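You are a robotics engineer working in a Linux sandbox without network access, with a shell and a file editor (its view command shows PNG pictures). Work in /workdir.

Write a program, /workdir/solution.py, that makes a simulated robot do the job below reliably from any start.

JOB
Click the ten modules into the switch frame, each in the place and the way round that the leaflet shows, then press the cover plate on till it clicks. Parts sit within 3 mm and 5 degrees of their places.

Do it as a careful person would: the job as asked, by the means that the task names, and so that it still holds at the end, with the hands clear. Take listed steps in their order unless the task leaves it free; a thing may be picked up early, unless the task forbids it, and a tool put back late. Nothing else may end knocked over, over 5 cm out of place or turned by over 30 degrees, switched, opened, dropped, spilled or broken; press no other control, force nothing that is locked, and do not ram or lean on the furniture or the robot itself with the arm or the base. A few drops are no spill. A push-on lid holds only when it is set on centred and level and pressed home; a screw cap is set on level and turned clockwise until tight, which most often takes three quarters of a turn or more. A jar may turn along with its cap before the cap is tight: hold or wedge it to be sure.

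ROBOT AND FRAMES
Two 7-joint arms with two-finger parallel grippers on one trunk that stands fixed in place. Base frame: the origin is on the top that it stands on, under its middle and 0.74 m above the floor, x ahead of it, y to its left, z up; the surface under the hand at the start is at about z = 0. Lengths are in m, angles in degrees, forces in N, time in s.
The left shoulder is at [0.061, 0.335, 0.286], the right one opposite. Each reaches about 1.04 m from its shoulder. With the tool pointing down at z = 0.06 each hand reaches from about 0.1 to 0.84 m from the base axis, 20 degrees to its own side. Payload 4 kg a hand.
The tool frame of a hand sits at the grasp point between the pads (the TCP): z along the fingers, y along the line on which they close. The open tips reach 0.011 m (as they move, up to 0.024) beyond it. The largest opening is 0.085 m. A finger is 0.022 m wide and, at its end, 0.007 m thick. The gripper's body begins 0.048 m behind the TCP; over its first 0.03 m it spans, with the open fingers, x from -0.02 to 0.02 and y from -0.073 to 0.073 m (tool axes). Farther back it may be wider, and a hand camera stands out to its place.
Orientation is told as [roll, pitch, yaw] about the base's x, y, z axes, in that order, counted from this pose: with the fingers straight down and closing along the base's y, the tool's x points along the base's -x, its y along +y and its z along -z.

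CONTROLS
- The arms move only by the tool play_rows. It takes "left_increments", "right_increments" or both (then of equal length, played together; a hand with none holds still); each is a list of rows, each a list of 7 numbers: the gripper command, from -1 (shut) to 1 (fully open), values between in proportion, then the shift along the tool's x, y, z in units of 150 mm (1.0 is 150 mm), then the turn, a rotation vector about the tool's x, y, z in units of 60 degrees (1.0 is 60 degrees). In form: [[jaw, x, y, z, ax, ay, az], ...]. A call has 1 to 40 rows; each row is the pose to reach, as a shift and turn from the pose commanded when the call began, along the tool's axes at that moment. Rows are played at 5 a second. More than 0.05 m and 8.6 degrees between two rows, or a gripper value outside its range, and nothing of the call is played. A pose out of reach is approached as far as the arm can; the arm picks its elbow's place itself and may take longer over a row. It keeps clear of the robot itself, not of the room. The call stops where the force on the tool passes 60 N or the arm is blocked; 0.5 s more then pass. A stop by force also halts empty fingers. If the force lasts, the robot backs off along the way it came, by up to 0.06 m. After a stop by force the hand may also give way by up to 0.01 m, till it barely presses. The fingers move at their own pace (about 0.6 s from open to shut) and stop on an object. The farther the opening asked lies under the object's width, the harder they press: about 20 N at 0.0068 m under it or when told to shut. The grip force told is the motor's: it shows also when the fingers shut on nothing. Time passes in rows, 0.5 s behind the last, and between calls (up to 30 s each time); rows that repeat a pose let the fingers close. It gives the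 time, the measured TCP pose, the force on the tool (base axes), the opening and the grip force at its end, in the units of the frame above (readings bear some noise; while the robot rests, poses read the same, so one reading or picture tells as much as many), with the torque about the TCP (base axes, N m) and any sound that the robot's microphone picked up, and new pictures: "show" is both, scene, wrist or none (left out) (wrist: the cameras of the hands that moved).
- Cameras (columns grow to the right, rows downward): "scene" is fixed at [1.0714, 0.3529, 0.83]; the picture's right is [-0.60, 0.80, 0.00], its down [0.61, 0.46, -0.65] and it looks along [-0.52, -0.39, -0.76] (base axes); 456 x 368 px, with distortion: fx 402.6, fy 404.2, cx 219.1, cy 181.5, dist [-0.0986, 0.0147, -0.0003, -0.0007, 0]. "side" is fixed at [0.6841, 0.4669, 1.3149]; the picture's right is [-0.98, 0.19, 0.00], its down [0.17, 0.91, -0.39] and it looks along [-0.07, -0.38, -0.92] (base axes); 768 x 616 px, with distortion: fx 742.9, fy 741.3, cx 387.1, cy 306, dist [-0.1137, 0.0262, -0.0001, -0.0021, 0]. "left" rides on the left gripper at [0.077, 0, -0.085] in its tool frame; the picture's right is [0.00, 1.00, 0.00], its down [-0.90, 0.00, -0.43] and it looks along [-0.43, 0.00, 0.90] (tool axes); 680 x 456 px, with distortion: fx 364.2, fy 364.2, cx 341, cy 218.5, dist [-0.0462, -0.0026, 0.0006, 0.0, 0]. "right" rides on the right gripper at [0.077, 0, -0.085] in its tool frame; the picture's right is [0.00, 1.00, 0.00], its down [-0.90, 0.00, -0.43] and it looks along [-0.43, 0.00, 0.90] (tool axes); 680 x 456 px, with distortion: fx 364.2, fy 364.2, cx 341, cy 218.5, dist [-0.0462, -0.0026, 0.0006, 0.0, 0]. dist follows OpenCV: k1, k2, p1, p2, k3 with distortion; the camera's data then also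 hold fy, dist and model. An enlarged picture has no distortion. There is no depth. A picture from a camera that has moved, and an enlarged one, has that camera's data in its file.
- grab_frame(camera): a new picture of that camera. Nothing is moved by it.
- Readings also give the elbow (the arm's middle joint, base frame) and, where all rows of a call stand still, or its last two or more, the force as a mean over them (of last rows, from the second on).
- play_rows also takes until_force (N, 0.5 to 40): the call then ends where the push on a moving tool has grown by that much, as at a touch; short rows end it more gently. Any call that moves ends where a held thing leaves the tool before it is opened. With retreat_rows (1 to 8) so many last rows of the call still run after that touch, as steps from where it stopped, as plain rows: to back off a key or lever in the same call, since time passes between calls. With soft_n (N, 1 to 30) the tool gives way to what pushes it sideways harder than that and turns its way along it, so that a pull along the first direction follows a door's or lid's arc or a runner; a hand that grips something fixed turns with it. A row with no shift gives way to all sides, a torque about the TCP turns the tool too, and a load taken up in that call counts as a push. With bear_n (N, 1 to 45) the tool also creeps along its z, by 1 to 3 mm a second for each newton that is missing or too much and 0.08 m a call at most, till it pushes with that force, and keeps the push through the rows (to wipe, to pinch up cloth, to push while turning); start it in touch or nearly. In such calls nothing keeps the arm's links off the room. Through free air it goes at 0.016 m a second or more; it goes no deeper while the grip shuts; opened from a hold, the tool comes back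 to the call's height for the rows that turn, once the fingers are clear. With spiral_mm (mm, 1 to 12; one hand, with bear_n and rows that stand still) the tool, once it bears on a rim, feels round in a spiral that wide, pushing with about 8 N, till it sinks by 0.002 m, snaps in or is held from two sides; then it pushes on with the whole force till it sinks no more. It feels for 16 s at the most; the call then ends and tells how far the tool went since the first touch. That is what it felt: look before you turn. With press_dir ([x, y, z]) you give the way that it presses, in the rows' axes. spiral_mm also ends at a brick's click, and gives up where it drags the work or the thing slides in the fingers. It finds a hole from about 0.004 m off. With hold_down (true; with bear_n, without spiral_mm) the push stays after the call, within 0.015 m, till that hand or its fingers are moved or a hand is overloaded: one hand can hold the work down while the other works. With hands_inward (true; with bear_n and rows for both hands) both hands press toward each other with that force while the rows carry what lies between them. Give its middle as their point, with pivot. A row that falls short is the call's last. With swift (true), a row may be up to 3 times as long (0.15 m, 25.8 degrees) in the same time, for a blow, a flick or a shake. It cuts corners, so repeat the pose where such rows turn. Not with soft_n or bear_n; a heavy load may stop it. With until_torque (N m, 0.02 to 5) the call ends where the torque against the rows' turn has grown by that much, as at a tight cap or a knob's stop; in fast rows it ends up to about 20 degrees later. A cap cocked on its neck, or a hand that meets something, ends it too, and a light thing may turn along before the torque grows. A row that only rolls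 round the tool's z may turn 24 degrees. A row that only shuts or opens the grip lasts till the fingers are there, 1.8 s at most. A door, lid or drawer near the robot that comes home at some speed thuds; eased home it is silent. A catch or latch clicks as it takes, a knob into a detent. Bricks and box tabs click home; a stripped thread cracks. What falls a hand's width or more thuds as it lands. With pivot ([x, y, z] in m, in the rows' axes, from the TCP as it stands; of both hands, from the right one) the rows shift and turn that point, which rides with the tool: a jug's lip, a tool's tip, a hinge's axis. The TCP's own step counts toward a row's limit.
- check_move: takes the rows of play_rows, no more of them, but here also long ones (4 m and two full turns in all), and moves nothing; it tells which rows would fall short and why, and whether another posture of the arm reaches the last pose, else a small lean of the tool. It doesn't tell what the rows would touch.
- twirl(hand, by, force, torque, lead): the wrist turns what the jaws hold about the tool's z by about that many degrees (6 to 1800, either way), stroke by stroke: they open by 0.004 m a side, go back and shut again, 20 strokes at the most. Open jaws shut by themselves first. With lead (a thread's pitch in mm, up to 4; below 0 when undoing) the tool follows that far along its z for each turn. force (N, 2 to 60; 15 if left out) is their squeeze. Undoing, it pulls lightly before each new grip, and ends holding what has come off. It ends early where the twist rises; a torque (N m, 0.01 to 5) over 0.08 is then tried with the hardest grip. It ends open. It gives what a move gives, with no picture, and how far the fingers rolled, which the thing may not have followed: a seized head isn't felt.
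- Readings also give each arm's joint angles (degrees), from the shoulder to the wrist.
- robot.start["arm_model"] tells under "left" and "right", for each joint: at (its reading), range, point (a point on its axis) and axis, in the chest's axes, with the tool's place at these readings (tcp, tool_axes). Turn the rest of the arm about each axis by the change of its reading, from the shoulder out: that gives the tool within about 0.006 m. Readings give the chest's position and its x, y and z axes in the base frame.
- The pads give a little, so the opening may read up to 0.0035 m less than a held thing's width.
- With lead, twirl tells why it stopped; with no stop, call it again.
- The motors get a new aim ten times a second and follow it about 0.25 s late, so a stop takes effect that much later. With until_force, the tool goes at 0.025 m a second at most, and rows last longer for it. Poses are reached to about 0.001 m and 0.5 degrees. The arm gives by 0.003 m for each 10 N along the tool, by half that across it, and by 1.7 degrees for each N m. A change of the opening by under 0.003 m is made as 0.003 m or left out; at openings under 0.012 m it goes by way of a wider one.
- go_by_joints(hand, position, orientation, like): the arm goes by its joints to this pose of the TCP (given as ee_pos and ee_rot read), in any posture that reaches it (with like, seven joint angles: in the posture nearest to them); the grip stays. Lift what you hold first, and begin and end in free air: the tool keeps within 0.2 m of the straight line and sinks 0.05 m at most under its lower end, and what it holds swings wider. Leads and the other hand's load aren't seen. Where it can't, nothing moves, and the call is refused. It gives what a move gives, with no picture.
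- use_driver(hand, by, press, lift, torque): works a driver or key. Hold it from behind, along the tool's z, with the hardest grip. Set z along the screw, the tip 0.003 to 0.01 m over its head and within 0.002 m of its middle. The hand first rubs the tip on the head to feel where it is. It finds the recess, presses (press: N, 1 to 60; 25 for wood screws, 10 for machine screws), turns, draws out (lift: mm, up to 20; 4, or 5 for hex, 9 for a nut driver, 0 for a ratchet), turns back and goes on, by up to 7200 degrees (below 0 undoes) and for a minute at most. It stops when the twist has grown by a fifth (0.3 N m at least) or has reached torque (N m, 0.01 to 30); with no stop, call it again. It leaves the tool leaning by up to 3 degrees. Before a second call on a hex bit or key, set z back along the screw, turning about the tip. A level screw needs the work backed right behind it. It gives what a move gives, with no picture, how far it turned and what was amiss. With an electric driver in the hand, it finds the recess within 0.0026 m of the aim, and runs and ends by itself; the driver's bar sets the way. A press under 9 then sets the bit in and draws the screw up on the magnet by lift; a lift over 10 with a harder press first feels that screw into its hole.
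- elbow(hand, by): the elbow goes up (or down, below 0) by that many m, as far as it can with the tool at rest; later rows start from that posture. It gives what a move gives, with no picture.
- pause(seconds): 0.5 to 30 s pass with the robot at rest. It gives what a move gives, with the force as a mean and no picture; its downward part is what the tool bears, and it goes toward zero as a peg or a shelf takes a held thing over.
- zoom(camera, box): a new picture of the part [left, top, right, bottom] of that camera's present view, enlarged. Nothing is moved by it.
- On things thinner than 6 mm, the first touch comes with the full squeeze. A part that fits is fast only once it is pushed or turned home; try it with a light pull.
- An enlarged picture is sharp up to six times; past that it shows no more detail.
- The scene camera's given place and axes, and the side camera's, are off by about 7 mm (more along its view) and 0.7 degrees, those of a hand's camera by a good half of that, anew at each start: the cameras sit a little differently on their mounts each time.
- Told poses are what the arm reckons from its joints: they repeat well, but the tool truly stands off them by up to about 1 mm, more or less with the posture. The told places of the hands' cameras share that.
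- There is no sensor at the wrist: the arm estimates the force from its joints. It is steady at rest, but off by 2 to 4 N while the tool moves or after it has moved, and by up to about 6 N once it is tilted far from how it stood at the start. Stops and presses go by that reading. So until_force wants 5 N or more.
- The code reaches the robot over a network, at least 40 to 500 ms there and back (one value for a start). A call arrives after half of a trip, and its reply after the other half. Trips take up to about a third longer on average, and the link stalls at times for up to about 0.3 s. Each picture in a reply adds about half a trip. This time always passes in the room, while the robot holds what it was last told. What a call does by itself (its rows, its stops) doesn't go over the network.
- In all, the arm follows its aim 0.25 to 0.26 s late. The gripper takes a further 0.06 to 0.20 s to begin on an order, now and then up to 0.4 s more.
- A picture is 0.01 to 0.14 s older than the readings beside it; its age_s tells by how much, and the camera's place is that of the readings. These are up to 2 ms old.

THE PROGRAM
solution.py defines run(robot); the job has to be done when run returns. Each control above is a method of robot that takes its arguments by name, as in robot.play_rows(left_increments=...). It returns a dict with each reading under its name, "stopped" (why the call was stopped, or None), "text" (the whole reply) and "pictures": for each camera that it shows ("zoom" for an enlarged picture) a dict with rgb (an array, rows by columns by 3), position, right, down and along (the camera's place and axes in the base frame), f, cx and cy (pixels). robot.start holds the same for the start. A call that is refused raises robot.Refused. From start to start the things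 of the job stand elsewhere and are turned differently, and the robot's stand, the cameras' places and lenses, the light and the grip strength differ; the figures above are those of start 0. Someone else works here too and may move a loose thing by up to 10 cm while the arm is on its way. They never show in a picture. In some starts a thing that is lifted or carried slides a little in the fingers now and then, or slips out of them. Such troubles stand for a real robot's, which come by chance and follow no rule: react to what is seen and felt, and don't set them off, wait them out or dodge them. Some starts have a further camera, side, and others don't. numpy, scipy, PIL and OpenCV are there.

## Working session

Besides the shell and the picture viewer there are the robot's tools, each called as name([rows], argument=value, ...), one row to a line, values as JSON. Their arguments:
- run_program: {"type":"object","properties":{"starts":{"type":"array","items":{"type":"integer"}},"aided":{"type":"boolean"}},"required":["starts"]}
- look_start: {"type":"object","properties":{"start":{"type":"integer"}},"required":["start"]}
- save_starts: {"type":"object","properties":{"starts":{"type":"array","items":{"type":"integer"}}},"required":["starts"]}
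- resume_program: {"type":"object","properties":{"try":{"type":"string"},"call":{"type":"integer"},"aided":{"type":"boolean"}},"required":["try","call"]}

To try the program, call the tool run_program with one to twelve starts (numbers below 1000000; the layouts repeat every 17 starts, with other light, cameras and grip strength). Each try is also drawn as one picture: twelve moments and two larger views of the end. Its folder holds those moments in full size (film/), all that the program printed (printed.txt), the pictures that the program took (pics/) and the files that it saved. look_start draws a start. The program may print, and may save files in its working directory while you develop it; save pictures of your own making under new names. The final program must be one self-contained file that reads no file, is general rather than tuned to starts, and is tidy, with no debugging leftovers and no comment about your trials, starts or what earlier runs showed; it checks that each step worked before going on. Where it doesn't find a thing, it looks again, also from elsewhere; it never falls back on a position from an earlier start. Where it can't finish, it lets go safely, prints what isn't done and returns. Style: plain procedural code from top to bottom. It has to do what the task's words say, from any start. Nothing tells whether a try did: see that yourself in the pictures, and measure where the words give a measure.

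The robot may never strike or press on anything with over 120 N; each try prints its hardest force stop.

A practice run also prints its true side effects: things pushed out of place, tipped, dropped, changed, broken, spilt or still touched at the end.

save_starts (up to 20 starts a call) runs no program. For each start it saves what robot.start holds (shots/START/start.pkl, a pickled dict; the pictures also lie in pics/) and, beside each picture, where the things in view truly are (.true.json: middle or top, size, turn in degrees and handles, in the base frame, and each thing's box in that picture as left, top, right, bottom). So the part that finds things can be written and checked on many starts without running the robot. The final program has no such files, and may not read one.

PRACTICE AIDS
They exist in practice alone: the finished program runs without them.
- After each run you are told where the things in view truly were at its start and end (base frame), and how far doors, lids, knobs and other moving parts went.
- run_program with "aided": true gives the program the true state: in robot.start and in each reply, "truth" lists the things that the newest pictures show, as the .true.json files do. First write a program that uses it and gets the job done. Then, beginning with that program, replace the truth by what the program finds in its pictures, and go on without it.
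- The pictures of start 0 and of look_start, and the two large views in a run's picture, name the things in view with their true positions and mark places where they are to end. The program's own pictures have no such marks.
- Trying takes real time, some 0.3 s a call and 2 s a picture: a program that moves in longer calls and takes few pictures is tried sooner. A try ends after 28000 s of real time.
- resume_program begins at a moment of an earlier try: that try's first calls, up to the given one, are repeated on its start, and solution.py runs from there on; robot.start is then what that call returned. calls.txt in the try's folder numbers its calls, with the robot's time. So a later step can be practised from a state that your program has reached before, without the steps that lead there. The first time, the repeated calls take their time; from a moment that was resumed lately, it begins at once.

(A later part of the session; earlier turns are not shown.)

```bash
cd /workdir; cat src/60_find.py src/62_survey.py
```

```text
# ---------------------------------------------------------------- a map of the bench

CELL = 0.004
MAP_X, MAP_Y = np.arange(-0.1, 1.15, CELL), np.arange(-0.7, 0.85, CELL)
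CELLS = grid(MAP_X, MAP_Y).reshape(len(MAP_X), len(MAP_Y), 2)


def cells_at(height):
    return np.dstack([CELLS, np.full(CELLS.shape[:2], height)])


def cells_near(point, radius):
    return np.linalg.norm(CELLS - point[:2], axis=2) < radius


def opened(cells, width):
    """The map without what is narrower than this many cells."""
    return cv2.morphologyEx(np.uint8(cells), cv2.MORPH_OPEN, np.ones((width, width))) > 0


def bench_map(views, height, covers=(), grain=1):
    """The cells at this height through which a view saw wood, and those where views saw only something else."""
    wood, seen = np.zeros((2, *CELLS.shape[:2]), bool)
    for view in views:
        pixels = project(view, cells_at(height))
        open_pixels = view.open & ~silhouette(view, block_corners(covers))
        wood |= opened(sample(wood_pixels(view) & open_pixels, pixels) > 0.7, grain)
        seen |= sample(open_pixels, pixels) > 0.99
    return wood, seen & ~wood


def blue_map(views, height):
    """The share of the views that saw each cell blue."""
    blue, seen = np.zeros((2, *CELLS.shape[:2]))
    for view in views:
        pixels = project(view, cells_at(height))
        blue += sample(np.clip(-off_wood(view)[..., 0] / 0.3 - 1.7, 0, 1) * view.open, pixels)
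        seen += sample(view.open, pixels)
    return blue / np.maximum(seen, 1)


def find_pattern(layers, size, yaws, height):
    """The score and pose at which a pattern fits the maps best.

    Each layer is a map and the boxes (x, y, half x, half y in mm) over which its mean counts toward the score.
    """
    steps = np.arange(-int(size / CELL), int(size / CELL) + 1) * CELL / MM
    choices = []
    for yaw in yaws:
        local = grid(steps, steps) @ turn(Z, yaw)[:2, :2]
        score = 0
        for layer, boxes in layers:
            inside = np.any([np.all(np.abs(local - box[:2]) < box[2:], 1) for box in boxes], 0).reshape(len(steps), -1)
            kernel = np.float32(inside / inside.sum())
            score += cv2.filter2D(np.float32(layer), -1, kernel, borderType=cv2.BORDER_CONSTANT)
        choices.append((score.max(), flat_pose(*CELLS.reshape(-1, 2)[score.argmax()], height, yaw)))
    return max(choices, key=first)


def border(half_x, half_y, width):
    """Four boxes round a rectangle."""
    return [box for side in (-1, 1) for box in ((side * (half_x + width / 2), 0, width / 2, half_y),
                                                (0, side * (half_y + width / 2), half_x, width / 2))]


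def find_leaflet(views):
    """The leaflet stands on the bench with bare wood before and beside it. The wall is behind it and the robot."""
    wood, solid = bench_map(views, 0, grain=6)
    foot = [(solid, [(0, 10, 210, 10)]), (wood, [(0, -10, 210, 10)])]
    rest = [(solid, [(0, 60, 210, 40)]), (wood, [(0, -100, 160, 60)]),
            (wood / 2, [(-230, 50, 20, 50)]), (wood / 2, [(230, 50, 20, 50)])]
    coarse = find_pattern(foot + rest, 0.27, range(0, 360, 6), 0)[1]
    near = cells_near(coarse[:, 3], 0.3)
    layers = [(3 * near * layer, boxes) for layer, boxes in foot] + rest
    score, leaflet = find_pattern(layers, 0.27, heading(coarse[:, 0]) + np.arange(-14, 15), 0)
    if score < 6.8:
        raise Setback("the leaflet was not found")
    _, labels, stats, _ = cv2.connectedComponentsWithStats(np.uint8(opened(wood, 12)))
    bench = np.uint8(labels == 1 + stats[1:, cv2.CC_STAT_AREA].argmax())
    walls = []
    for yaw in range(-3, 4):
        T = leaflet @ pose(axes=turn(Z, yaw))
        edge, shoulder = (apply(np.linalg.inv(T), points)[:, 1].max()
                          for points in (cells_at(0)[bench > 0], [arm.shoulder for arm in world.arms.values()]))
        depth = max(np.clip(edge, LEAFLET_DEPTH, LEAFLET_DEPTH + 0.03), shoulder + 0.115)
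        walls.append((2 * depth - shoulder, T @ pose(depth * Y)))
    world.leaflet, world.wall = leaflet, min(walls, key=first)[1]
    world.bench = cv2.fillConvexPoly(bench, cv2.convexHull(cv2.findNonZero(bench)), 1) > 0


def correct_leaflet(views):
    """Puts the leaflet's foot on the line where the wood ends in these views."""
    wood, solid = bench_map(views, 0, grain=3)
    x, y, _ = np.moveaxis(apply(np.linalg.inv(world.leaflet), cells_at(0)), -1, 0)
    near = (np.abs(x) < 0.18) & (np.abs(y) < 0.04)
    if min(np.sum(wood & near), np.sum(solid & near)) > 300:
        lines = grid(np.arange(-0.03, 0.031, 0.002), np.arange(-0.08, 0.081, 0.01))
        votes = (y[near] > lines[:, :1] + lines[:, 1:] * x[near]) @ (1.0 * solid[near] - wood[near])
        offset, slope = lines[votes.argmax()]
        world.leaflet = world.leaflet @ flat_pose(0, offset, 0, np.degrees(slope))


def rough_frame(views):
    wood, solid = bench_map(views, FRAME_HEIGHT)
    layers = [(solid - blue_map(views, FRAME_HEIGHT), [(0, 0, 83, 68)]), (wood, border(83, 68, 24))]
    score, T = find_pattern(layers, 0.14, range(0, 180, 3), FRAME_HEIGHT)
    return T if score > 1.4 else None


def rough_cover(views):
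    choices = []
    for height in np.add((BATTEN_HEIGHT, FRAME_HEIGHT + 0.012), COVER_THICKNESS):
        blue = blue_map(views, height)
        layers = [(blue, border(68, 59, 18) + [(0, 0, 68, 13)]),
                  (-blue, border(89, 74, 20) + [(0, y, 68, 23) for y in ROW_Y])]
        choices.append(find_pattern(layers, 0.15, range(0, 180, 3), height))
    score, T = max(choices, key=first)
    return T if score > 0.35 else None


# ---------------------------------------------------------------- the survey

def cells_in(blocks, margin=0):
    """The map cells under these blocks or within the margin of them."""
    mask = np.zeros(CELLS.shape[:2], np.uint8)
    for corners in block_corners(grown(blocks, margin)):
        indices = ((corners[:, :2] - CELLS[0, 0]) / CELL).round().astype(np.int32)
        cv2.fillConvexPoly(mask, cv2.convexHull(np.ascontiguousarray(indices[:, ::-1])), 1)
    return mask > 0


def work_area():
    """The cells of the bench that a hand can reach."""
    taken = [block(world.wall, (-2, -0.03, 0), (2, 1, 0)),
             block(world.leaflet, (-LEAFLET_WIDTH / 2, 0, 0), (LEAFLET_WIDTH / 2, LEAFLET_DEPTH, 0))]
    taken += [beam(a, b, radius) for a, b, radius in stand() if a[2] == 0]
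    in_reach = np.any([cells_near(arm.shoulder, 0.98) for arm in world.arms.values()], 0) & (CELLS[..., 0] > 0)
    return (cv2.erode(np.uint8(world.bench), np.ones((15, 15))) > 0) & in_reach & ~cells_in(taken, 0.008)


def survey(focus):
    """Takes wide views from above, first round the focus, until all the work area has been seen.

    After each one it yields the views so far and the cells that they have seen steeply.
    """
    unseen, views = work_area(), []
    seen = np.zeros_like(unseen)
    nearness = np.exp(-np.linalg.norm(CELLS - focus[:2], axis=2) / 0.25)
    while unseen.sum() > 100:
        crowd = cv2.GaussianBlur(np.float32(unseen), (0, 0), 0.08 / CELL) * unseen * nearness
        aim = cells_at(0).reshape(-1, 3)[crowd.argmax()]
        unseen &= ~cells_near(aim, 0.08)
        try:
            view = wide_view(bring_camera(aim, 0.45))
        except Setback:
            continue
        camera = eye(view)[:3, 3]
        open_pixels = view.open & ~silhouette(view, block_corners(furniture()))
        seen |= cells_near(camera, camera[2]) & (sample(open_pixels, project(view, cells_at(0))) > 0.99)
        unseen = opened(unseen & ~seen & ~cells_in(furniture()), 4)
        views.append(view)
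        yield views, seen


def find_flat_part(view, shape, guess, radius):
    """The pose of the frame or cover near a rough guess, or None."""
    T = guess
    for heights, yaws, within, cell in (([0], range(-90, 90, 2), radius, 2), (range(-9, 10, 2), (-1, 0, 1), 0.008, 1)):
        guesses = [(shape, T @ flat_pose(0, 0, height * MM, yaw)) for height, yaw in grid(heights, yaws)]
        _, T = search([view], guesses, shift_grid(within, cell * MM), cell * MM)[0]
    T, match = fit([view], shape, T, leeway((3, 3, 3), (1, 1, 2)), reaches=(2, 1.5, 1, 0.7, 0.4))
    return T if support(match) > 0.7 and match.visible.sum() > 60 else None


def levelled(T, height):
    return flat_pose(T[0, 3], T[1, 3], height, heading(T[:, 0]))


def calibrate(hand):
    """Looks at the frame from several sides, and finds how the camera sits on the hand and where the frame is."""
    views, seen, guess = [], [], world.frame
    inward = heading(guess[:3, 3] - world.arms[hand].shoulder)
    for distance, lean, side in ((0.36, 13, 0), (0.24, 25, 90), (0.22, 45, 0), (0.24, 25, -90), (0.24, 13, 180)):
        wanted = turn(Z, inward + side) @ turn(Y, -lean) @ -Z
        try:
            bring_camera(guess[:3, 3], distance, [hand], (lean, lean - 13, lean + 13),
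                         inward + side + np.arange(-40, 41, 10), wish=lambda along: 3 * np.linalg.norm(along - wanted))
        except Setback:
            continue
        view = close_view(hand, guess[:3, 3], 0.12)
        T = find_flat_part(view, FRAME, guess, 0.04)
        if T is not None:
            views.append(view)
            seen.append(T)
            guess = levelled(T, FRAME_HEIGHT)
    if len(views) < 3:
        raise Setback("the frame was not seen well enough")
    frame_freedom, mount_freedom = leeway((20, 20, 0.1), (0, 0, 5)), leeway((4, 4, 4), (0.7, 0.7, 0.7))

    def residuals(x):
        frame, error = nudged(guess, frame_freedom @ x[:6]), nudged(pose(), mount_freedom @ x[6:])
        misfits = [misfit(view, FRAME, frame, match, view.told @ error) / (2 * MM) for view, match in sights]
        return np.concatenate(misfits + [x])

    for _ in range(2):
        sights = [(view, match_edges(view, FRAME, T, 0.5 * MM)) for view, T in zip(views, seen)]
        x = least_squares(residuals, np.zeros(12)).x
        world.mount_errors[hand] = nudged(pose(), mount_freedom @ x[6:])
        world.frame = nudged(guess, frame_freedom @ x[:6])
        seen = [fit([view], FRAME, world.frame, leeway((1, 1, 1), (0.2, 0.2, 0.3)), reaches=(1.5, 1, 0.6))[0]
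                for view in views]
    return views


def with_label_in_front(frame, views):
    """The frame's pose turned so that its label, a pale strip on the board, lies toward -y."""
    pale = []
    for side in (-1, 1):
        strip = grid(np.arange(-45, 46, 3) * MM, side * np.arange(74, 81, 2) * MM, [BOARD_HEIGHT - FRAME_HEIGHT])
        points = apply(frame, strip)
        flags = []
        for view in views:
            pixels = [project(view, points)]
            visible = (sample(view.open, pixels)[0] > 0.99) & ~hidden(points, eye(view)[:3, 3], FRAME, frame)
            flags += list(sample(wood_pixels(view), pixels)[0][visible] < 0.5)
        pale.append(np.mean(flags) if flags else 0)
    if abs(pale[0] - pale[1]) < 0.2:
        raise Setback("the frame's label was not found")
    return frame if pale[0] > pale[1] else frame @ HALF_TURN


def find_frame():
    """Finds the frame, and on it how the hands' cameras sit."""
    for views, _ in survey(apply(world.leaflet, -0.25 * Y)):
        guess = rough_frame(views)
        if guess is not None:
            try:
                world.frame = guess
                hand = working_hand()
                close_views = calibrate(hand) + calibrate(other_hand(hand))
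                world.frame = with_label_in_front(world.frame, close_views)
                return
            except Setback:
                world.frame = None
    raise Setback("the frame was not found")


def blobs(views, seen):
    """What stands on the seen cells of the bench beside the known things, as blocks."""
    _, solid = bench_map(views, 0.012, grown(big_things() + all_part_blocks(), 3 * MM))
    solid = opened(solid & seen & work_area() & ~cells_in(furniture()), 3)
    count, labels = cv2.connectedComponents(np.uint8(solid))
    found = []
    for label in range(1, count):
        middle, size, yaw = cv2.minAreaRect(np.float32(CELLS[labels == label]))
        if np.sum(labels == label) >= 20:
            half = np.array(size) / 2 + CELL
            found.append(block(flat_pose(*middle, 0, yaw), (*-half, 0), (*half, 0.04)))
    return found


def judge(view, shape, T, match):
    """How well a part at T explains the picture: edges all round it and no wood inside; then, wood outside."""
    mask = silhouette(view, [apply(T, corners) for corners in shape.solids])
    sides = [sample(mask, [match.pixels + side * 0.8 * MM * match.scale * match.normals])[0] > 0.5 for side in (-1, 1)]
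    rim = match.visible & (sides[0] != sides[1])
    round_it = strengths(match)[rim].mean() if rim.sum() > 12 else 0
    depth = cv2.distanceTransform(mask, cv2.DIST_L2, 3) - cv2.distanceTransform(1 - mask, cv2.DIST_L2, 3)
    depth, wood = depth / match.scale / MM, wood_pixels(view)
    brightness = view.rgb[..., 1] / world.wood_colours[view.camera][1]
    inside = share(wood & (brightness > 0.42) & (brightness < 1.5), (depth > 1) & (view.open > 0))
    outside = share(wood, (depth < -1) & (depth > -4) & (view.open > 0))
    return round_it - min(2 * inside, 0.3), 0.5 * outside + 0.3 * support(match)


def find_module(view, point, radius=0.025):
    """The module that lies within the radius of this point of the bench, or None."""
    guesses = [(shape, flat_pose(*point[:2], 0, yaw) @ rest_pose(shape, way)) for shape, way in product(MODULE, WAYS)
               for yaw in range(0, 180 if way in ("upright", "face") else 360, 8)]
    covers = big_things()
    uncovered = 1 - silhouette(view, block_corners(covers))
    tried, choices = [], []
    for shape, T in search([view], guesses, shift_grid(radius, MM), 1.2 * MM, lambda _: uncovered):
        if len(tried) < 16 and not any(shape is earlier and apart(T, place)[1] < 20 for earlier, place in tried):
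            tried.append((shape, T))
            T, match = fit([view], shape, T, leeway((3, 3, 0.5), (0.2, 0.2, 5)), screens=stacked(covers))
            module = make_part(shape, T)
            usual = module.way == "upright" or (module.way == "side" and not module.double)
            choices.append((sum(judge(view, shape, T, match)) + 0.1 * usual, module))
    score, module = max(choices, key=first)
    return module if score > 1.4 and not cells_in(leaflet_blocks())[cells_near(middle_of(module), CELL)].any() else None


def face_choices(view, module):
    """How badly each kind of face fits the module each way round, the best first: error, kind and pose."""
    light = WOOD / world.wood_colours[view.camera]
    choices = []
    for kind, patches in FACES.items():
        if (kind in DOUBLE_KINDS) != module.double:
            continue
        points = (np.array([patch[:3] for patch in patches]) + grid(*[(-1, -0.5, 0, 0.5, 1)] * 2, [0])[:, None]) * MM
        for yaw in range(0, 180 if kind == "blank" else 360, 90 if module.double else 180):
            T = module.pose @ pose(axes=turn(Z, yaw))
            pixels = project(view, apply(T, points))
            errors = np.log((sample(view.rgb, pixels) * light + 15) / (np.array([patch[3] for patch in patches]) + 15))
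            errors -= 0.6 * errors.mean(1, keepdims=True)
            choices.append((np.sqrt(np.mean(errors ** 2, axis=(1, 2))).min(), kind, T))
    return sorted(choices, key=first)


def read_face(view, module):
    """The kind of an upright module and its pose with y toward the top of its face, or None if that is unclear."""
    best, second = face_choices(view, module)[:2]
    return best[1:] if best[0] < 0.22 and best[0] < 0.7 * second[0] else None


def sees(hand, point, spare=None, lean=37):
    """Whether the hand's camera, where it is now, has a steep and open view of the point. Spare is the part there."""
    camera = world.cameras[hand]
    T = tool(hand) @ camera.mount
    local, ray = apply(np.linalg.inv(T), point), T[:3, 3] - point
    pixel = local[:2] / local[2] * camera.f + camera.centre
    line = np.linspace([*point + 0.05 * ray / np.linalg.norm(ray), 0.025], [*point + 0.9 * ray, 0.01], 12)
    steep = ray[2] > np.cos(np.radians(lean)) * np.linalg.norm(ray)
    in_picture = local[2] > 0 and 60 < pixel[0] < camera.size[0] - 60 and 60 < pixel[1] < camera.centre[1] + 30
    return steep and in_picture and clearance(line, obstacles(hand, spare)) > 0


def missing_shapes():
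    counts = [sum(module.shape is shape for module in world.modules) for shape in MODULE]
    return [shape for shape, count, wanted in zip(MODULE, counts, (8, 2)) if count < wanted]


def note_module(module):
    """Keeps a module that has been found, in place of a loose one that was thought to lie there."""
    same = [other for other in world.modules if np.linalg.norm(middle_of(module) - middle_of(other)) < 0.018]
    spot = cells_near(middle_of(module), 0.01)
    world.clutter = [thing for thing in world.clutter if not cells_in([thing])[spot].any()]
    if not any(other.slot for other in same):
        world.modules = [other for other in world.modules if all(other is not each for each in same)] + [module]


def find_modules(views, seen, examined):
    """Looks closely at each unknown thing in these views that is not yet among the examined places.

    What is no module counts as clutter.
    """
    elsewhere = [thing for thing in world.clutter if seen[cells_in([thing])].mean() < 0.5]
    while True:
        things = blobs(views, seen)
        world.clutter = elsewhere + things
        points = [T[:3, 3] * [1, 1, 0.6] for T, half in things if half.max() < 0.07 and troubles_at(T[:3, 3]) < 3]
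        points = [point for point in points if all(np.linalg.norm(point - other) > 0.01 for other in examined)]
        if not points or not missing_shapes():
            return
        hand = working_hand()
        point = max(points, key=lambda point: sees(hand, point))
        examined.append(point)
        if not sees(hand, point):
            hand = bring_camera(point, 0.4)
        module = find_module(close_view(hand, point, 0.055), point)
        if module and np.linalg.norm(middle_of(module) - point) > 0.018:
            module = find_module(close_view(hand, middle_of(module), 0.055), middle_of(module))
        if module:
            note_module(module)
```

```bash
cd /workdir; grep -nE "DROP|DRAG|SETBACK|MISSED|PARTS|TRUTH|cover" runs/024_start30/log.txt | cut -c1-220 | uniq -f2 -c | tail -50; echo; grep -B1 -E "TRUTH (ok|FALSE)" runs/02[34]*/log.txt | grep -v "^--" | awk '/stray/{s=$(NF-1)} /TRUTH/{print $4, s}' | sort | awk '{a[$1]=a[$1]" "$2} END{for(k in a) print k":"a[k]}'
```

```text
      1 743:[708 1271s] recovered None
      1 744:[708 1271s] plan_cover SETBACK no hand can bring the cover to the frame
      1 745:[708 1271s] recovered None
      1 749:[712 1278s] note_seat cover/upright (438.8 23.0 62.2 | 179.0 2.7) None
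      1 750:[712 1278s] cover cover/upright (438.8 23.0 62.2 | 179.0 2.7)
      1 751:[712 1278s] PARTS 10 True [(array([ 0.938, -0.346]), array([0.077, 0.075])), (array([ 0.15 , -0.192]), array([0.016, 0.014])), (array([0.092, 0.156]), array([0.016, 0.016]))]
      1 752:[712 1278s] plan_cover SETBACK no hand can bring the cover to the frame
      1 753:[712 1278s] recovered None
      1 754:[712 1278s] plan_cover SETBACK no hand can bring the cover to the frame
      1 755:[712 1278s] recovered None
      1 756:[712 1278s] plan_cover SETBACK no hand can bring the cover to the frame
      1 757:[712 1278s] recovered None
      1 758:[712 1278s] plan_cover SETBACK no hand can bring the cover to the frame
      1 759:[712 1278s] recovered None
      1 760:[712 1278s] plan_cover SETBACK no hand can bring the cover to the frame
      1 761:[712 1278s] recovered None
      1 765:[716 1284s] note_seat cover/upright (438.9 23.0 62.0 | 178.9 2.8) None
      1 766:[716 1284s] cover cover/upright (438.9 23.0 62.0 | 178.9 2.8)
      1 767:[716 1284s] PARTS 10 True [(array([ 0.938, -0.346]), array([0.077, 0.075])), (array([ 0.15 , -0.192]), array([0.016, 0.014])), (array([0.094, 0.156]), array([0.012, 0.014]))]
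      1 768:[716 1284s] plan_cover SETBACK no hand can bring the cover to the frame
      1 769:[716 1284s] recovered None
      1 770:[716 1284s] plan_cover SETBACK no hand can bring the cover to the frame
      1 771:[716 1284s] recovered None
      1 772:[716 1284s] plan_cover SETBACK no hand can bring the cover to the frame
      1 773:[716 1284s] recovered None
      1 774:[716 1284s] plan_cover SETBACK no hand can bring the cover to the frame
      1 775:[716 1284s] recovered None
      1 776:[716 1284s] plan_cover SETBACK no hand can bring the cover to the frame
      1 777:[716 1284s] recovered None
      1 781:[720 1291s] note_seat cover/upright (438.9 22.8 60.0 | 178.7 1.6) None
      1 782:[720 1291s] cover cover/upright (438.9 22.8 60.0 | 178.7 1.6)
      1 783:[720 1291s] PARTS 10 True [(array([ 0.938, -0.346]), array([0.077, 0.075])), (array([ 0.15 , -0.192]), array([0.016, 0.014]))]
      1 784:[720 1291s] plan_cover SETBACK no hand can bring the cover to the frame
      1 785:[720 1291s] recovered None
      1 786:[720 1291s] plan_cover SETBACK no hand can bring the cover to the frame
      1 787:[720 1291s] recovered None
      1 788:[720 1291s] plan_cover SETBACK no hand can bring the cover to the frame
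      1 789:[720 1291s] recovered None
      1 790:[720 1291s] plan_cover SETBACK no hand can bring the cover to the frame
      1 791:[720 1291s] recovered None
      1 792:[720 1291s] plan_cover SETBACK no hand can bring the cover to the frame
      1 793:[720 1291s] recovered None
      1 797:[724 1298s] note_seat cover/upright (438.9 23.0 65.3 | 179.1 1.0) None
      1 798:[724 1298s] cover cover/upright (438.9 23.0 65.3 | 179.1 1.0)
      1 799:[724 1298s] PARTS 10 True [(array([ 0.938, -0.346]), array([0.077, 0.075])), (array([ 0.156, -0.198]), array([0.018, 0.016])), (array([0.154, 0.272]), array([0.016, 0.014]))]
      1 800:[724 1298s] plan_cover cover/upright (438.9 23.0 65.3 | 179.1 1.0) right tilt -20 w 26.2 gap 31.2 cost 9.4 [37.1 -0.  18.9] [ 36.  43.  -7.  79.  -8.  73. -38.]
      1 804:[728 1307s] again cover/upright (439.9 23.1 63.1 | 179.1 4.5) judged [(0.9, 0.48), (0.85, 0.47)]
      1 822:[746 1327s] seat cover True [-0.3 -0.3  0.9] 0.6 sup 0.94 of 198 blank
      1 826:[749 1330s] seat cover True [-0.5 -0.6 -0.2] 0.2 sup 0.97 of 234 blank
      1 834:[755 1343s] CLICK cover front True 1

FALSE: 0.76 0.76 0.76 0.77 0.77 0.77 0.77 0.77 0.78 0.78 0.78 0.78 0.79 0.79 0.8 0.8 0.8 0.81 0.81 0.84 0.85 0.87 0.89 0.93
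ok: 0.77 0.83 0.83 0.85 0.85 0.88 0.88 0.89 0.9 0.91 0.91 0.92 0.92 0.92 0.93 0.94 0.95 0.96 0.97 0.97 0.98 0.98 0.99
```

```bash
cd /workdir; grep -nE -B4 -A6 "stopped on its way" runs/024_start45/log.txt | cut -c1-220 | head -70; grep -nE -B8 "not between" runs/024_start27/log.txt | cut -c1-220
```

```text
437-[410 805s]  slide {'step': 0.005, 'until_force': 10} [ 0.2 -0.1 -0.4] z 46.6 F [-0.5, -1.3, -0.3] gap 0.0602
438-[411 807s]  slide {'gap': 0, 'rest': 0} False z 46.9 F [-0.7, -0.9, 0.3] gap 0.0448
439-[412 808s]  slide {'step': 0.012, 'rest': 0} [0.  0.3 0.9] z 107.8 F [-1.9, -1.1, -1.4] gap 0.0445
440-[413 809s] go_by_joints stopped (right hand): the held thing left the tool; the commanded pose is now the measured []
441:[413 809s] travel SETBACK the arm was stopped on its way
442-[413 809s] recovered None
443-[414 812s]  travel right (227.7 100.0 345.6 | 159.9 18.4) q [ 50.  23. -10.  74. -14.  87. 101.] dq 1.2
444-[416 815s]  travel right (426.5 -239.7 307.6 | 139.9 18.4) q [ 12.  20.  12.  86. -16.  89. 142.] dq 2.7
445-[417 815s] module near [ 0.391 -0.21 ] None judged [(-0.26, 0.51), (-0.27, 0.52), (-0.3, 0.5)]
446-[418 818s]  travel right (270.1 -280.1 375.9 | 141.5 0.0) q [-26. -16. -27. 105.  -7.  89. 142.] dq 3.6
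447-[419 821s]  travel left (546.9 206.0 307.1 | 80.0 18.5) q [  30.   30.    9.   70.   14.   85. -104.] dq 1.1
--
483-[484 944s]  slide {'gap': 0, 'rest': 0} False z 47.2 F [-0.7, -0.4, 1.2] gap 0.0445
484-[485 946s]  slide {'step': 0.012, 'rest': 0} [-0.2 -0.3 -0.2] z 107.0 F [0.0, 0.0, -2.5] gap 0.0445
485-[485 946s]  vias 1
486-[486 948s] go_by_joints stopped (right hand): the held thing left the tool; the commanded pose is now the measured []
487:[486 948s] travel SETBACK the arm was stopped on its way
488-[486 948s] recovered None
489-[487 950s]  travel right (336.3 74.2 345.6 | 39.9 18.4) q [ 73.  12.  18.  89.   2.  62. -18.] dq 4.1
490-[489 957s]  travel right (302.2 -238.2 307.6 | -100.1 18.4) q [ 103.   11.   78.  106.    4.   82. -125.] dq 5.2
491-[490 957s] module near [ 0.294 -0.284] None judged [(-0.28, 0.51), (-0.3, 0.51), (-0.29, 0.5)]
492-[491 963s]  travel right (380.3 124.2 307.6 | 19.9 18.4) q [ 68.  24.  10.  78.   8.  63. -42.] dq 0.4
493-[492 963s] module near [0.424 0.14 ] None/upright2 (423.7 138.2 0.3 | 172.9 0.0) judged [(1.0, 0.8), (1.0, 0.8), (1.0, 0.8)]
--
927-[969 1818s]  slide {'gap': 0} False z 116.4 F [-1.6, 0.8, 5.8] gap 0.0
928-[969 1818s] next_step SETBACK the part has slipped out of the fingers
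929-[969 1818s] recovered None
930-[970 1820s] go_by_joints stopped (right hand): the held thing left the tool; the commanded pose is now the measured []
931:[970 1820s] travel SETBACK the arm was stopped on its way
932-[971 1822s]  travel right (508.3 -1.8 345.6 | 39.9 18.4) q [ 28.  21. -11.  77.   4.  64.   1.] dq 0.5
933-[973 1825s]  travel right (157.2 32.4 310.4 | 79.9 5.4) q [ 47.   7. -32. 100.   4.  69.   1.] dq 2.1
934-[974 1825s] module near [0.154 0.012] None judged [(-0.3, 0.5), (-0.3, 0.5), (-0.3, 0.5)]
935-[975 1830s]  travel right (442.1 -322.8 307.6 | -60.1 18.4) q [ 41.   8.  29. 102.  15.  66. -78.] dq 5.4
936-[976 1830s] module near [ 0.465 -0.363] None judged [(-0.07, 0.49), (-0.12, 0.48), (-0.11, 0.46)]
937-[977 1835s]  travel right (270.1 -280.1 375.9 | -78.9 0.0) q [-26. -16. -27. 105.  -7.  89. -79.] dq 0.8
321-[339 661s]  slide {'gap': 0.0596, 'rest': 0} False z 83.1 F [0.7, 2.6, -1.5] gap 0.0596
322-[339 661s]  vias 1
323-[341 666s]  travel right (184.9 52.3 73.3 | -125.1 40.0) q [ 47.  63. -40.  73.  19.  92. 148.] dq 1.2
324-[342 666s] again None/side (141.4 -10.6 9.9 | -125.0 84.6) judged [(1.0, 0.77), (1.0, 0.77)]
325-[343 667s]  slide {'rest': 1} [-0.6 -0.1 -0.1] z 54.9 F [0.2, 0.8, -0.2] gap 0.0596
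326-[344 669s]  slide {'step': 0.005, 'until_force': 10} [ 0.1  0.3 -0.4] z 27.8 F [-0.1, 1.2, 0.7] gap 0.0596
327-[345 671s]  slide {'gap': 0, 'rest': 0} False z 27.8 F [-0.2, 1.0, 0.6] gap 0.0
328-[346 672s]  slide {'gap': 0.0596, 'rest': 0} False z 27.7 F [-0.1, 1.2, 0.6] gap 0.06
329:[346 672s] next_step SETBACK the part is not between the fingers
--
414-[464 886s]  slide {'gap': 0.0596, 'rest': 0} False z 214.9 F [-1.3, 0.3, -1.3] gap 0.0596
415-[465 890s]  travel right (653.2 -16.9 132.0 | 0.2 0.2) q [ 26.  59.  -6.  42.   5.  79. -30.] dq 1.1
416-[466 890s] again None/upright (654.5 -18.2 29.7 | 179.8 0.7) judged [(0.63, 0.22), (0.44, 0.19)]
417-[467 891s]  slide {'rest': 1} [-0.7 -0.4  0.3] z 109.3 F [1.3, 1.7, -0.8] gap 0.0596
418-[468 894s]  slide {'step': 0.005, 'until_force': 10} [0.7 0.2 0.4] z 74.4 F [1.6, 0.1, 2.0] gap 0.0596
419-[469 896s] play_rows stopped in row 1 (right hand): the held thing left the tool; the commanded pose is now the []
420-[469 896s]  slide {'gap': 0, 'rest': 0} False z 80.9 F [-3.0, 2.8, 0.2] gap 0.0
421-[470 897s]  slide {'gap': 0.0596, 'rest': 0} False z 80.5 F [-2.0, 1.5, -2.3] gap 0.0592
422:[470 897s] next_step SETBACK the part is not between the fingers
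```

```bash
cd /workdir; grep -nE "DROP|cover" runs/024_start30/log.txt | cut -c1-200 | sed -n 1,14p; ls runs/024_start30/ | grep -E "^w(69|70|71)"; ls runs/024_start30/ | grep -E "^v(70|71|72)"; ls dev; sed -n 700,712p runs/024_start30/calls.txt | cut -c1-160
```

```text
29:[28 83s] note_seat cover/upright (642.1 -62.9 25.3 | -178.7 0.8) None
30:[28 83s] cover cover/upright (642.1 -62.9 25.3 | -178.7 0.8)
76:[75 183s] DROP fan regulator/upright2 (415.7 -5.1 107.5 | -168.3 4.5)
80:[77 186s] recovered None
276:[295 584s] DROP light switch/upright (449.4 -23.9 111.1 | -166.8 4.7)
280:[297 588s] recovered None
695:[679 1216s] plan_cover cover/upright (642.1 -62.9 25.3 | -178.7 0.8) left tilt 15 w 26.2 gap 41.2 cost 0.8 [-21.    0.   18.5] [ 39.  29. -10. 105.  26.  38. -66.]
698:[682 1225s] again cover/upright (641.5 -63.6 25.7 | -178.8 0.7) judged [(0.96, 0.79), (0.98, 0.75)]
705:[688 1236s] DROP cover/upright (445.1 15.1 102.2 | -163.6 0.9)
709:[690 1240s] recovered None
713:[694 1246s] note_seat cover/upright (470.8 22.7 60.3 | 179.3 3.1) None
714:[694 1246s] cover cover/upright (470.8 22.7 60.3 | 179.3 3.1)
716:[694 1246s] plan_cover cover/upright (470.8 22.7 60.3 | 179.3 3.1) left tilt 5 w 26.2 gap 41.2 cost 0.7 [-42.    0.   17.2] [ 35.  33.  -9.  96.  14.  46. -51.]
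719:[697 1252s] again cover/upright (472.3 22.3 59.6 | 179.3 7.1) judged [(0.98, 0.62), (0.87, 0.57)]
w690_recovered.pk
w694_step.pk
w704_recovered.pk
w708_recovered.pk
w708_step.pk
w712_recovered.pk
w712_step.pk
w716_recovered.pk
w716_step.pk
v706_157_wide.jpg
v708_158_flat.jpg
v710_159_wide.jpg
v712_160_flat.jpg
v714_161_wide.jpg
v716_162_flat.jpg
v718_163_wide.jpg
v720_164_flat.jpg
v722_165_wide.jpg
v724_166_flat.jpg
v728_167_again.jpg
aid.py
build.py
cal1.py
cal2.py
cases.py
col.py
collect.py
dragtest.py
drop.py
ed.py
faces.py
faces2.py
faces3.py
faces4.py
helds.py
heldset.py
hl.py
kin0.py
leaf.py
log.py
mont.py
names.py
prof.py
reach.py
rect.py
refs.py
replay.py
rp.py
s1.py
s2.py
s3.py
st.py
t1.py
t2.py
t_map.py
tr.py
x1.py
x2.py
x3.py
xkin.py
xlib.py
700 1258.2 s play_rows
701 1260.1 s play_rows
702 1261.7 s go_by_joints
703 1263.4 s play_rows
704 1265.1 s play_rows
705 1267.4 s go_by_joints
706 1267.6 s grab_frame
707 1270.7 s go_by_joints
708 1270.9 s zoom
709 1274.1 s go_by_joints
710 1274.3 s grab_frame
711 1277.5 s go_by_joints
712 1277.7 s zoom
```

View /workdir/runs/024_start30/v712_160_flat.jpg

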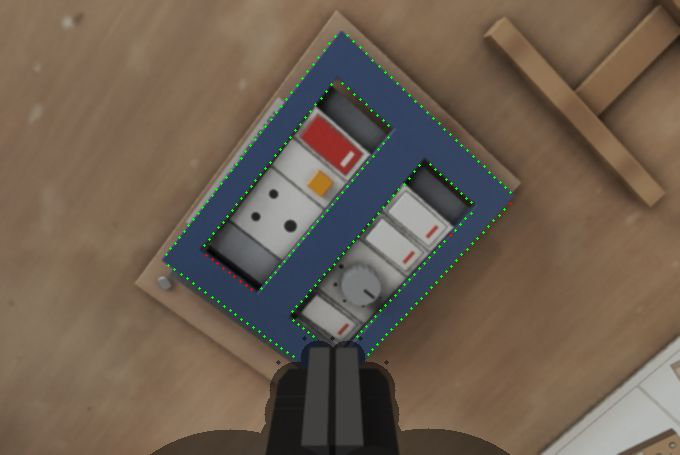

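```bash
cd /workdir; sed -n 713,736p runs/024_start30/log.txt | cut -c1-200; cat dev/dragtest.py | head -20; cat src/50_see.py
```

```text
[694 1246s] note_seat cover/upright (470.8 22.7 60.3 | 179.3 3.1) None
[694 1246s] cover cover/upright (470.8 22.7 60.3 | 179.3 3.1)
[694 1246s] PARTS 10 True [(array([ 0.938, -0.346]), array([0.077, 0.075])), (array([0.09 , 0.154]), array([0.018, 0.018]))]
[694 1246s] plan_cover cover/upright (470.8 22.7 60.3 | 179.3 3.1) left tilt 5 w 26.2 gap 41.2 cost 0.7 [-42.    0.   17.2] [ 35.  33.  -9.  96.  14.  46. -51.]
[695 1249s]  slide {'gap': 0.0412, 'rest': 0} False z 297.7 F [1.0, -1.4, 1.7] gap 0.0416
[696 1252s]  travel left (508.4 21.5 135.1 | -0.8 5.0) q [ 32.  39.  -8.  85.  10.  54. -43.] dq 0.4
[697 1252s] again cover/upright (472.3 22.3 59.6 | 179.3 7.1) judged [(0.98, 0.62), (0.87, 0.57)]
[698 1254s]  slide {'rest': 1} [-0.2  0.1 -0.1] z 106.4 F [1.7, -1.6, 1.8] gap 0.0416
[699 1256s]  slide {'step': 0.005, 'until_force': 10} [0.  0.2 0.4] z 71.9 F [2.5, -1.3, 2.2] gap 0.0416
[700 1258s]  slide {'gap': 0, 'rest': 0} False z 72.1 F [2.5, -1.2, 2.2] gap 0.026
[701 1260s]  slide {'step': 0.012, 'rest': 0} [ 0.  -0.1  0.1] z 132.2 F [1.1, -0.8, 0.4] gap 0.026
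[702 1262s]  travel left (473.0 22.7 149.4 | -10.3 9.9) q [ 32.  31.  -9.  97.  11.  43. -37.] dq 0.9
[702 1262s] DROP cover/upright (431.8 29.3 130.7 | 169.6 2.4)
[703 1263s]  slide {'gap': 0.055999999999999994} False z 149.5 F [2.4, -0.5, 1.6] gap 0.0564
[704 1265s]  slide {'gap': 0} False z 149.4 F [2.4, -0.5, 1.5] gap 0.0
[704 1265s] next_step SETBACK the part has slipped out of the fingers
[704 1265s] recovered None
[705 1267s]  travel left (385.7 28.1 344.7 | -0.1 18.5) q [ 36.  10. -21.  92.  20.  69. -62.] dq 1.6
[707 1271s]  travel left (441.0 25.9 297.8 | 19.9 5.5) q [ 35.  23. -10.  79.   9.  76. -67.] dq 0.7
[708 1271s] flat True (439.1 22.9 61.0 | -1.2 2.9) 0.92
[708 1271s] note_seat cover/upright (439.1 22.9 61.0 | 178.8 2.9) None
[708 1271s] cover cover/upright (439.1 22.9 61.0 | 178.8 2.9)
[708 1271s] PARTS 10 True [(array([ 0.938, -0.346]), array([0.077, 0.075])), (array([0.09 , 0.154]), array([0.018, 0.018])), (array([ 0.15 , -0.192]), array([0.016, 0.014])), (array([0.148, 0.276]), a
[708 1271s] plan_cover SETBACK no hand can bring the cover to the frame
def run(robot):
    begin(robot)
    try:
        look_round(set_up(robot)); world.parking = {hand: parking_posture(hand) for hand in HANDS}; find_frame(); find_parts(world.frame[:3, 3])
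        for m in sorted(world.modules, key=lambda m: -middle_of(m)[0])[:4]:
            p = middle_of(m)
            try: drag(m)
            except Setback: recover()
            old = list(world.modules); find_parts(p); n = [o for o in world.modules if all(o is not x for x in old)]
            print(m.way, p.round(3), '->', [(o.way, (middle_of(o) - p).round(3)) for o in n])
    except Exception as e: L('CRASH', traceback.format_exc()); print('CRASH', repr(e)[:100])


# ---------------------------------------------------------------- pictures

def make_view(camera, picture):
    """A picture freed of distortion, with its camera's told pose and the pixels that the arms leave open."""
    rgb, f, centre = picture["rgb"], picture["f"], np.array([picture["cx"], picture["cy"]])
    if "dist" in picture:
        lens, plain = (np.array([[f, 0, centre[0]], [0, fy, centre[1]], [0, 0, 1]]) for fy in (picture["fy"], f))
        maps = cv2.initUndistortRectifyMap(lens, np.array(picture["dist"]), None, plain, rgb.shape[1::-1], cv2.CV_32FC1)
        rgb = cv2.remap(rgb, *maps, cv2.INTER_LINEAR, borderMode=cv2.BORDER_REPLICATE)
    axes = Rotation.from_matrix(np.c_[picture["right"], picture["down"], picture["along"]]).as_matrix()
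    smooth = cv2.GaussianBlur(rgb.astype(np.float32), (0, 0), 0.8)
    view = SimpleNamespace(camera=camera, told=pose(picture["position"], axes), f=f, centre=centre, rgb=smooth,
                           log=np.log(smooth + 15), open=np.ones(rgb.shape[:2], np.uint8))
    balls = [placed(tool(hand), hand_balls(opening(hand))) for hand in HANDS]
    balls += [link_balls(hand, joints(hand), 0.1)[0] for hand in HANDS]
    balls = np.vstack(balls + [np.linspace([*a, radius], [*b, radius], 20) for a, b, radius in stand()])
    depths = (balls[:, :3] - view.told[:3, 3]) @ axes[:, 2]
    for middle, radius, depth in zip(project(view, balls[:, :3]), balls[:, 3], depths):
        if depth > radius + 0.02:
            cv2.circle(view.open, middle.round().astype(int).tolist(), int(1.15 * f * radius / depth) + 2, 0, -1)
    return view


def eye(view):
    """The camera's pose, with what has been learnt of how it really sits."""
    return view.told @ world.mount_errors.get(view.camera, np.eye(4))


def project(view, points, camera_pose=None):
    local = apply(np.linalg.inv(eye(view) if camera_pose is None else camera_pose), points)
    return local[..., :2] / np.maximum(local[..., 2:], 0.01) * view.f + view.centre


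def sample(image, pixels):
    """The image at these places (a table of columns and rows), and zero outside it."""
    return cv2.remap(np.asarray(image, np.float32), np.asarray(pixels, np.float32), None, cv2.INTER_LINEAR)


def silhouette(view, solids):
    """The pixels covered by convex solids, each given by its corners."""
    mask = np.zeros_like(view.open)
    for corners in solids:
        pixels = np.clip(project(view, corners), -9999, 9999).round().astype(np.int32)
        cv2.fillConvexPoly(mask, cv2.convexHull(pixels), 1)
    return mask


def block_corners(blocks):
    return [apply(T, grid(*[(-1, 1)] * 3) * half) for T, half in blocks]


def tint(rgb):
    """Colour without brightness: red against blue, and green against both."""
    log = np.log(rgb + 6)
    return np.stack([log[..., 0] - log[..., 2], 2 * log[..., 1] - log[..., 0] - log[..., 2]], -1)


def learn_wood(view):
    """Takes the warmest large part of a wide picture for the bench."""
    tints = tint(view.rgb[::3, ::3]).reshape(-1, 2)
    warm = tints[tints[:, 0] > np.percentile(tints[:, 0], 95) - 0.15]
    if len(warm) >= world.wood_counts.get(view.camera, 0) or np.median(warm[:, 0]) > world.wood[view.camera][0] + 0.15:
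        world.wood[view.camera], world.wood_counts[view.camera] = np.median(warm, 0), len(warm)
        world.wood_colours[view.camera] = np.median(view.rgb[wood_pixels(view)], 0)


def off_wood(view):
    return tint(view.rgb) - world.wood[view.camera]


def wood_pixels(view):
    difference = off_wood(view)
    return (np.linalg.norm(difference, axis=-1) < 0.23) & (view.open > 0)


def wide_view(hand):
    view = make_view(hand, command("grab_frame", camera=hand)["pictures"][hand])
    learn_wood(view)
    return view


def close_view(hand, point, radius):
    """An enlarged picture of what lies within this radius of the point."""
    camera = world.cameras[hand]
    local = apply(np.linalg.inv(tool(hand) @ camera.mount), point)
    middle, half = local[:2] / local[2] * camera.f + camera.centre, radius / local[2] * camera.f
    low, high = np.clip([middle - half, middle + half], 0, camera.size).astype(int)
    return make_view(hand, command("zoom", camera=hand, box=low.tolist() + high.tolist())["pictures"]["zoom"])


def camera_choices(hand, point, distance, leans, yaws, wish):
    """The poses from which this hand's camera can look at the point: cost, hand, tool pose and posture."""
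    blocks, balls = obstacles(hand), hand_balls(opening(hand))
    back = np.linalg.inv(world.cameras[hand].mount)
    for lean, yaw in grid(leans, yaws):
        axes = turn(Z, yaw) @ turn(Y, -lean)
        along = -axes[:, 2]
        T = pose(point - distance * along, axes @ turn(Y, -7) @ np.c_[Y, X, -Z]) @ back
        if clearance(placed(T, balls), blocks) > 0.04:
            posture, cost = best_posture(hand, T, blocks, joints(hand))
            cost += (wish(along) if wish else lean / 15) + 1.5 * (hand in world.parked) + world.random.uniform(0, 0.5)
            if cost < np.inf:
                yield cost, hand, T, posture


def bring_camera(point, distance, hands=HANDS, leans=(0, 13, 25, 38), yaws=range(0, 360, 20), wish=None):
    """Brings a hand's camera to look at the point, if need be from farther off and at more of a slant.

    Wish may give a further cost for each viewing direction.
    """
    for farther, more in ((0, 0), (0.07, 6), (0.14, 14)):
        choices = [choice for hand in hands
                   for choice in camera_choices(hand, point, distance + farther, np.add(leans, more), yaws, wish)]
        if choices:
            break
    _, hand, T, posture = cheapest(choices, "no camera can look there")
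    take_turn(hand)
    travel(hand, T, posture)
    return hand


# ---------------------------------------------------------------- fitting shapes to edges

def edge_pixels(view, shape, T):
    """Where the shape's edge points lie in the picture, the normals there, and which can be seen."""
    points = apply(T, shape.points)
    pixels = project(view, points)
    along = project(view, points + MM * shape.tangents @ T[:3, :3].T) - pixels
    normals = along[:, ::-1] * [1, -1] / (np.linalg.norm(along, axis=1, keepdims=True) + 1e-9)
    return pixels, normals, ~hidden(points, eye(view)[:3, 3], shape, T)


def pixels_per_metre(view, point):
    return view.f / ((point - eye(view)[:3, 3]) @ eye(view)[:3, 2])


def match_edges(view, shape, T, reach, screens=None):
    """For each edge point of the shape, the best edge in the picture within about this reach.

    Screens are stacked blocks that may stand in front of the shape.
    """
    pixels, normals, visible = edge_pixels(view, shape, T)
    visible &= sample(view.open, [pixels])[0] > 0.99
    if screens:
        visible &= ~screened(apply(T, shape.points), eye(view)[:3, 3], screens)
    scale = pixels_per_metre(view, T[:3, 3])
    width = max(reach * scale, 1.2)
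    steps = np.arange(-int(2 * width) - 3, int(2 * width) + 4)
    lines = pixels[:, None] + steps[:, None] * normals[:, None]
    along = normals[:, None, ::-1] * [1, -1]
    profile = np.mean([cv2.remap(view.log, (lines + k * along).astype(np.float32), None, cv2.INTER_LINEAR,
                                 borderMode=cv2.BORDER_REPLICATE) for k in (-3, -1, 1, 3)], 0)
    slope = np.linalg.norm(profile[:, 2:] - profile[:, :-2], axis=2)
    before, here, after = slope[:, :-2], slope[:, 1:-1], slope[:, 2:]
    offsets = steps[2:-2] + np.clip(0.5 * (before - after) / np.minimum(before - 2 * here + after, -1e-6), -1, 1)
    peaks = (here >= before) & (here > after) & (here > 0.035)
    merit = peaks * np.sqrt(np.minimum(here / 0.3, 1)) * np.exp(-0.5 * (offsets / width) ** 2)
    best = np.arange(len(pixels)), merit.argmax(1)
    return SimpleNamespace(pixels=pixels, normals=normals, visible=visible, weights=merit[best] * visible,
                           targets=np.sum(normals * pixels, 1) + offsets[best], scale=scale)


def misfit(view, shape, T, match, camera_pose=None):
    """Weighted distances in m between the shape's edge points and their matches."""
    pixels = project(view, apply(T, shape.points), camera_pose)
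    return (np.sum(pixels * match.normals, 1) - match.targets) * match.weights / match.scale


def leeway(shifts, turns, axes=np.eye(3)):
    """How far a pose may be expected to be off: along (mm) and about (degrees) the given axes."""
    return np.kron(np.eye(2), axes) * np.r_[np.multiply(shifts, MM), np.radians(turns)]


def fit(views, shape, T, freedom, reaches=(3, 2, 1.2, 0.7, 0.4), screens=None):
    """Moves the shape from T, within its leeway, until its edges lie on those of the pictures.

    Returns the pose and the matches in the last picture.
    """
    step = np.zeros(6)
    for reach in np.multiply(reaches, MM):
        poses = [nudged(T, freedom @ (step + 0.01 * d)) for d in np.eye(7, 6, -1)]
        matches = [(view, match_edges(view, shape, poses[0], reach, screens)) for view in views]
        now, *moved = (np.hstack([misfit(view, shape, each, match) for view, match in matches]) / (1.5 * reach)
                       for each in poses)
        slopes = (np.array(moved) - now) / 0.01
        step -= np.linalg.solve(slopes @ slopes.T + np.eye(6), slopes @ now + step)
    T = nudged(T, freedom @ step)
    return T, match_edges(views[-1], shape, T, 0.5 * MM, screens)


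def share(flags, among):
    return np.sum(flags & among) / max(among.sum(), 1)


def support(match):
    """The share of the visible edge points that have an edge under them."""
    return share(match.weights > 0.25, match.visible)


def strengths(match):
    """For each edge point, how clear its edge is, from 0 to 1."""
    return np.minimum(match.weights / 0.6, 1)


def explained(match):
    """How many points' worth of the picture's edges the shape accounts for. Points that share an edge count once."""
    normals, pixels, targets = (each[match.visible] for each in (match.normals, match.pixels, match.targets))
    found = (pixels + normals * (targets - np.sum(pixels * normals, 1))[:, None]) / match.scale / MM
    gaps = found[:, None] - found
    sharing = (np.abs(np.sum(gaps * normals, 2)) < 0.4) * np.maximum(1 - np.linalg.norm(gaps, axis=2) / 3, 0)
    return np.sum(strengths(match)[match.visible] / sharing.sum(1))


def shift_grid(radius, step, heights=(0,)):
    steps = np.arange(-int(radius / step), int(radius / step) + 1) * step
    return grid(steps, steps, heights)


def edge_windows(view, zoom, reach, worth):
    """For each of eight slants and each pixel of the picture at this zoom, the strength of such edges round about."""
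    small, worth = (cv2.resize(image, None, fx=zoom, fy=zoom, interpolation=cv2.INTER_AREA)
                    for image in (view.log, np.float32(view.open * worth)))
    dx, dy = cv2.Sobel(small, -1, 1, 0), cv2.Sobel(small, -1, 0, 1)
    layers = []
    for angle in np.arange(8) * np.pi / 8:
        across, along = (np.linalg.norm(dx * np.cos(a) + dy * np.sin(a), axis=2) for a in (angle, angle + np.pi / 2))
        layer = np.sqrt(np.clip(across - along - 0.08, 0, 1)) * worth
        layers.append(np.pad(cv2.GaussianBlur(cv2.dilate(layer, np.ones((2, 2))), (0, 0), 0.8), reach))
    return sliding_window_view(np.float32(layers), (2 * reach + 1,) * 2, axis=(1, 2))


def search(views, guesses, shifts, cell, worth=lambda view: 1):
    """Moves each guess (shape, pose) by that one of the shifts with which it fits best. Returns them, the best first.

    Cell is the detail looked at. Worth may tell for each pixel of a view how much an edge there counts.
    """
    middle = np.mean([apply(T, shape.middle) for shape, T in guesses], 0)
    lookups = []
    for view in views:
        zoom = 1 / (cell * pixels_per_metre(view, middle))
        offsets = ((project(view, middle + shifts) - project(view, middle)) * zoom).round().astype(int)
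        reach = np.abs(offsets).max()
        windows = edge_windows(view, zoom, reach, worth(view))
        lookups.append((view, zoom, (offsets + reach) @ [1, 2 * reach + 1], windows))
    results = []
    for shape, T in guesses:
        scores = 0
        for view, zoom, offsets, windows in lookups:
            pixels, normals, visible = edge_pixels(view, shape, T)
            last = np.subtract(windows.shape[2:0:-1], 1)
            columns, rows = np.clip(pixels[visible] * zoom, 0, last).round().astype(int).T
            slants = np.round(np.arctan2(normals[visible, 1], normals[visible, 0]) * 8 / np.pi).astype(int) % 8
            scores += windows[slants, rows, columns].mean(0).take(offsets)
        results.append((-scores.max(), (shape, shifted(T, shifts[scores.argmax()]))))
    return [guess for _, guess in sorted(results, key=first)]
```

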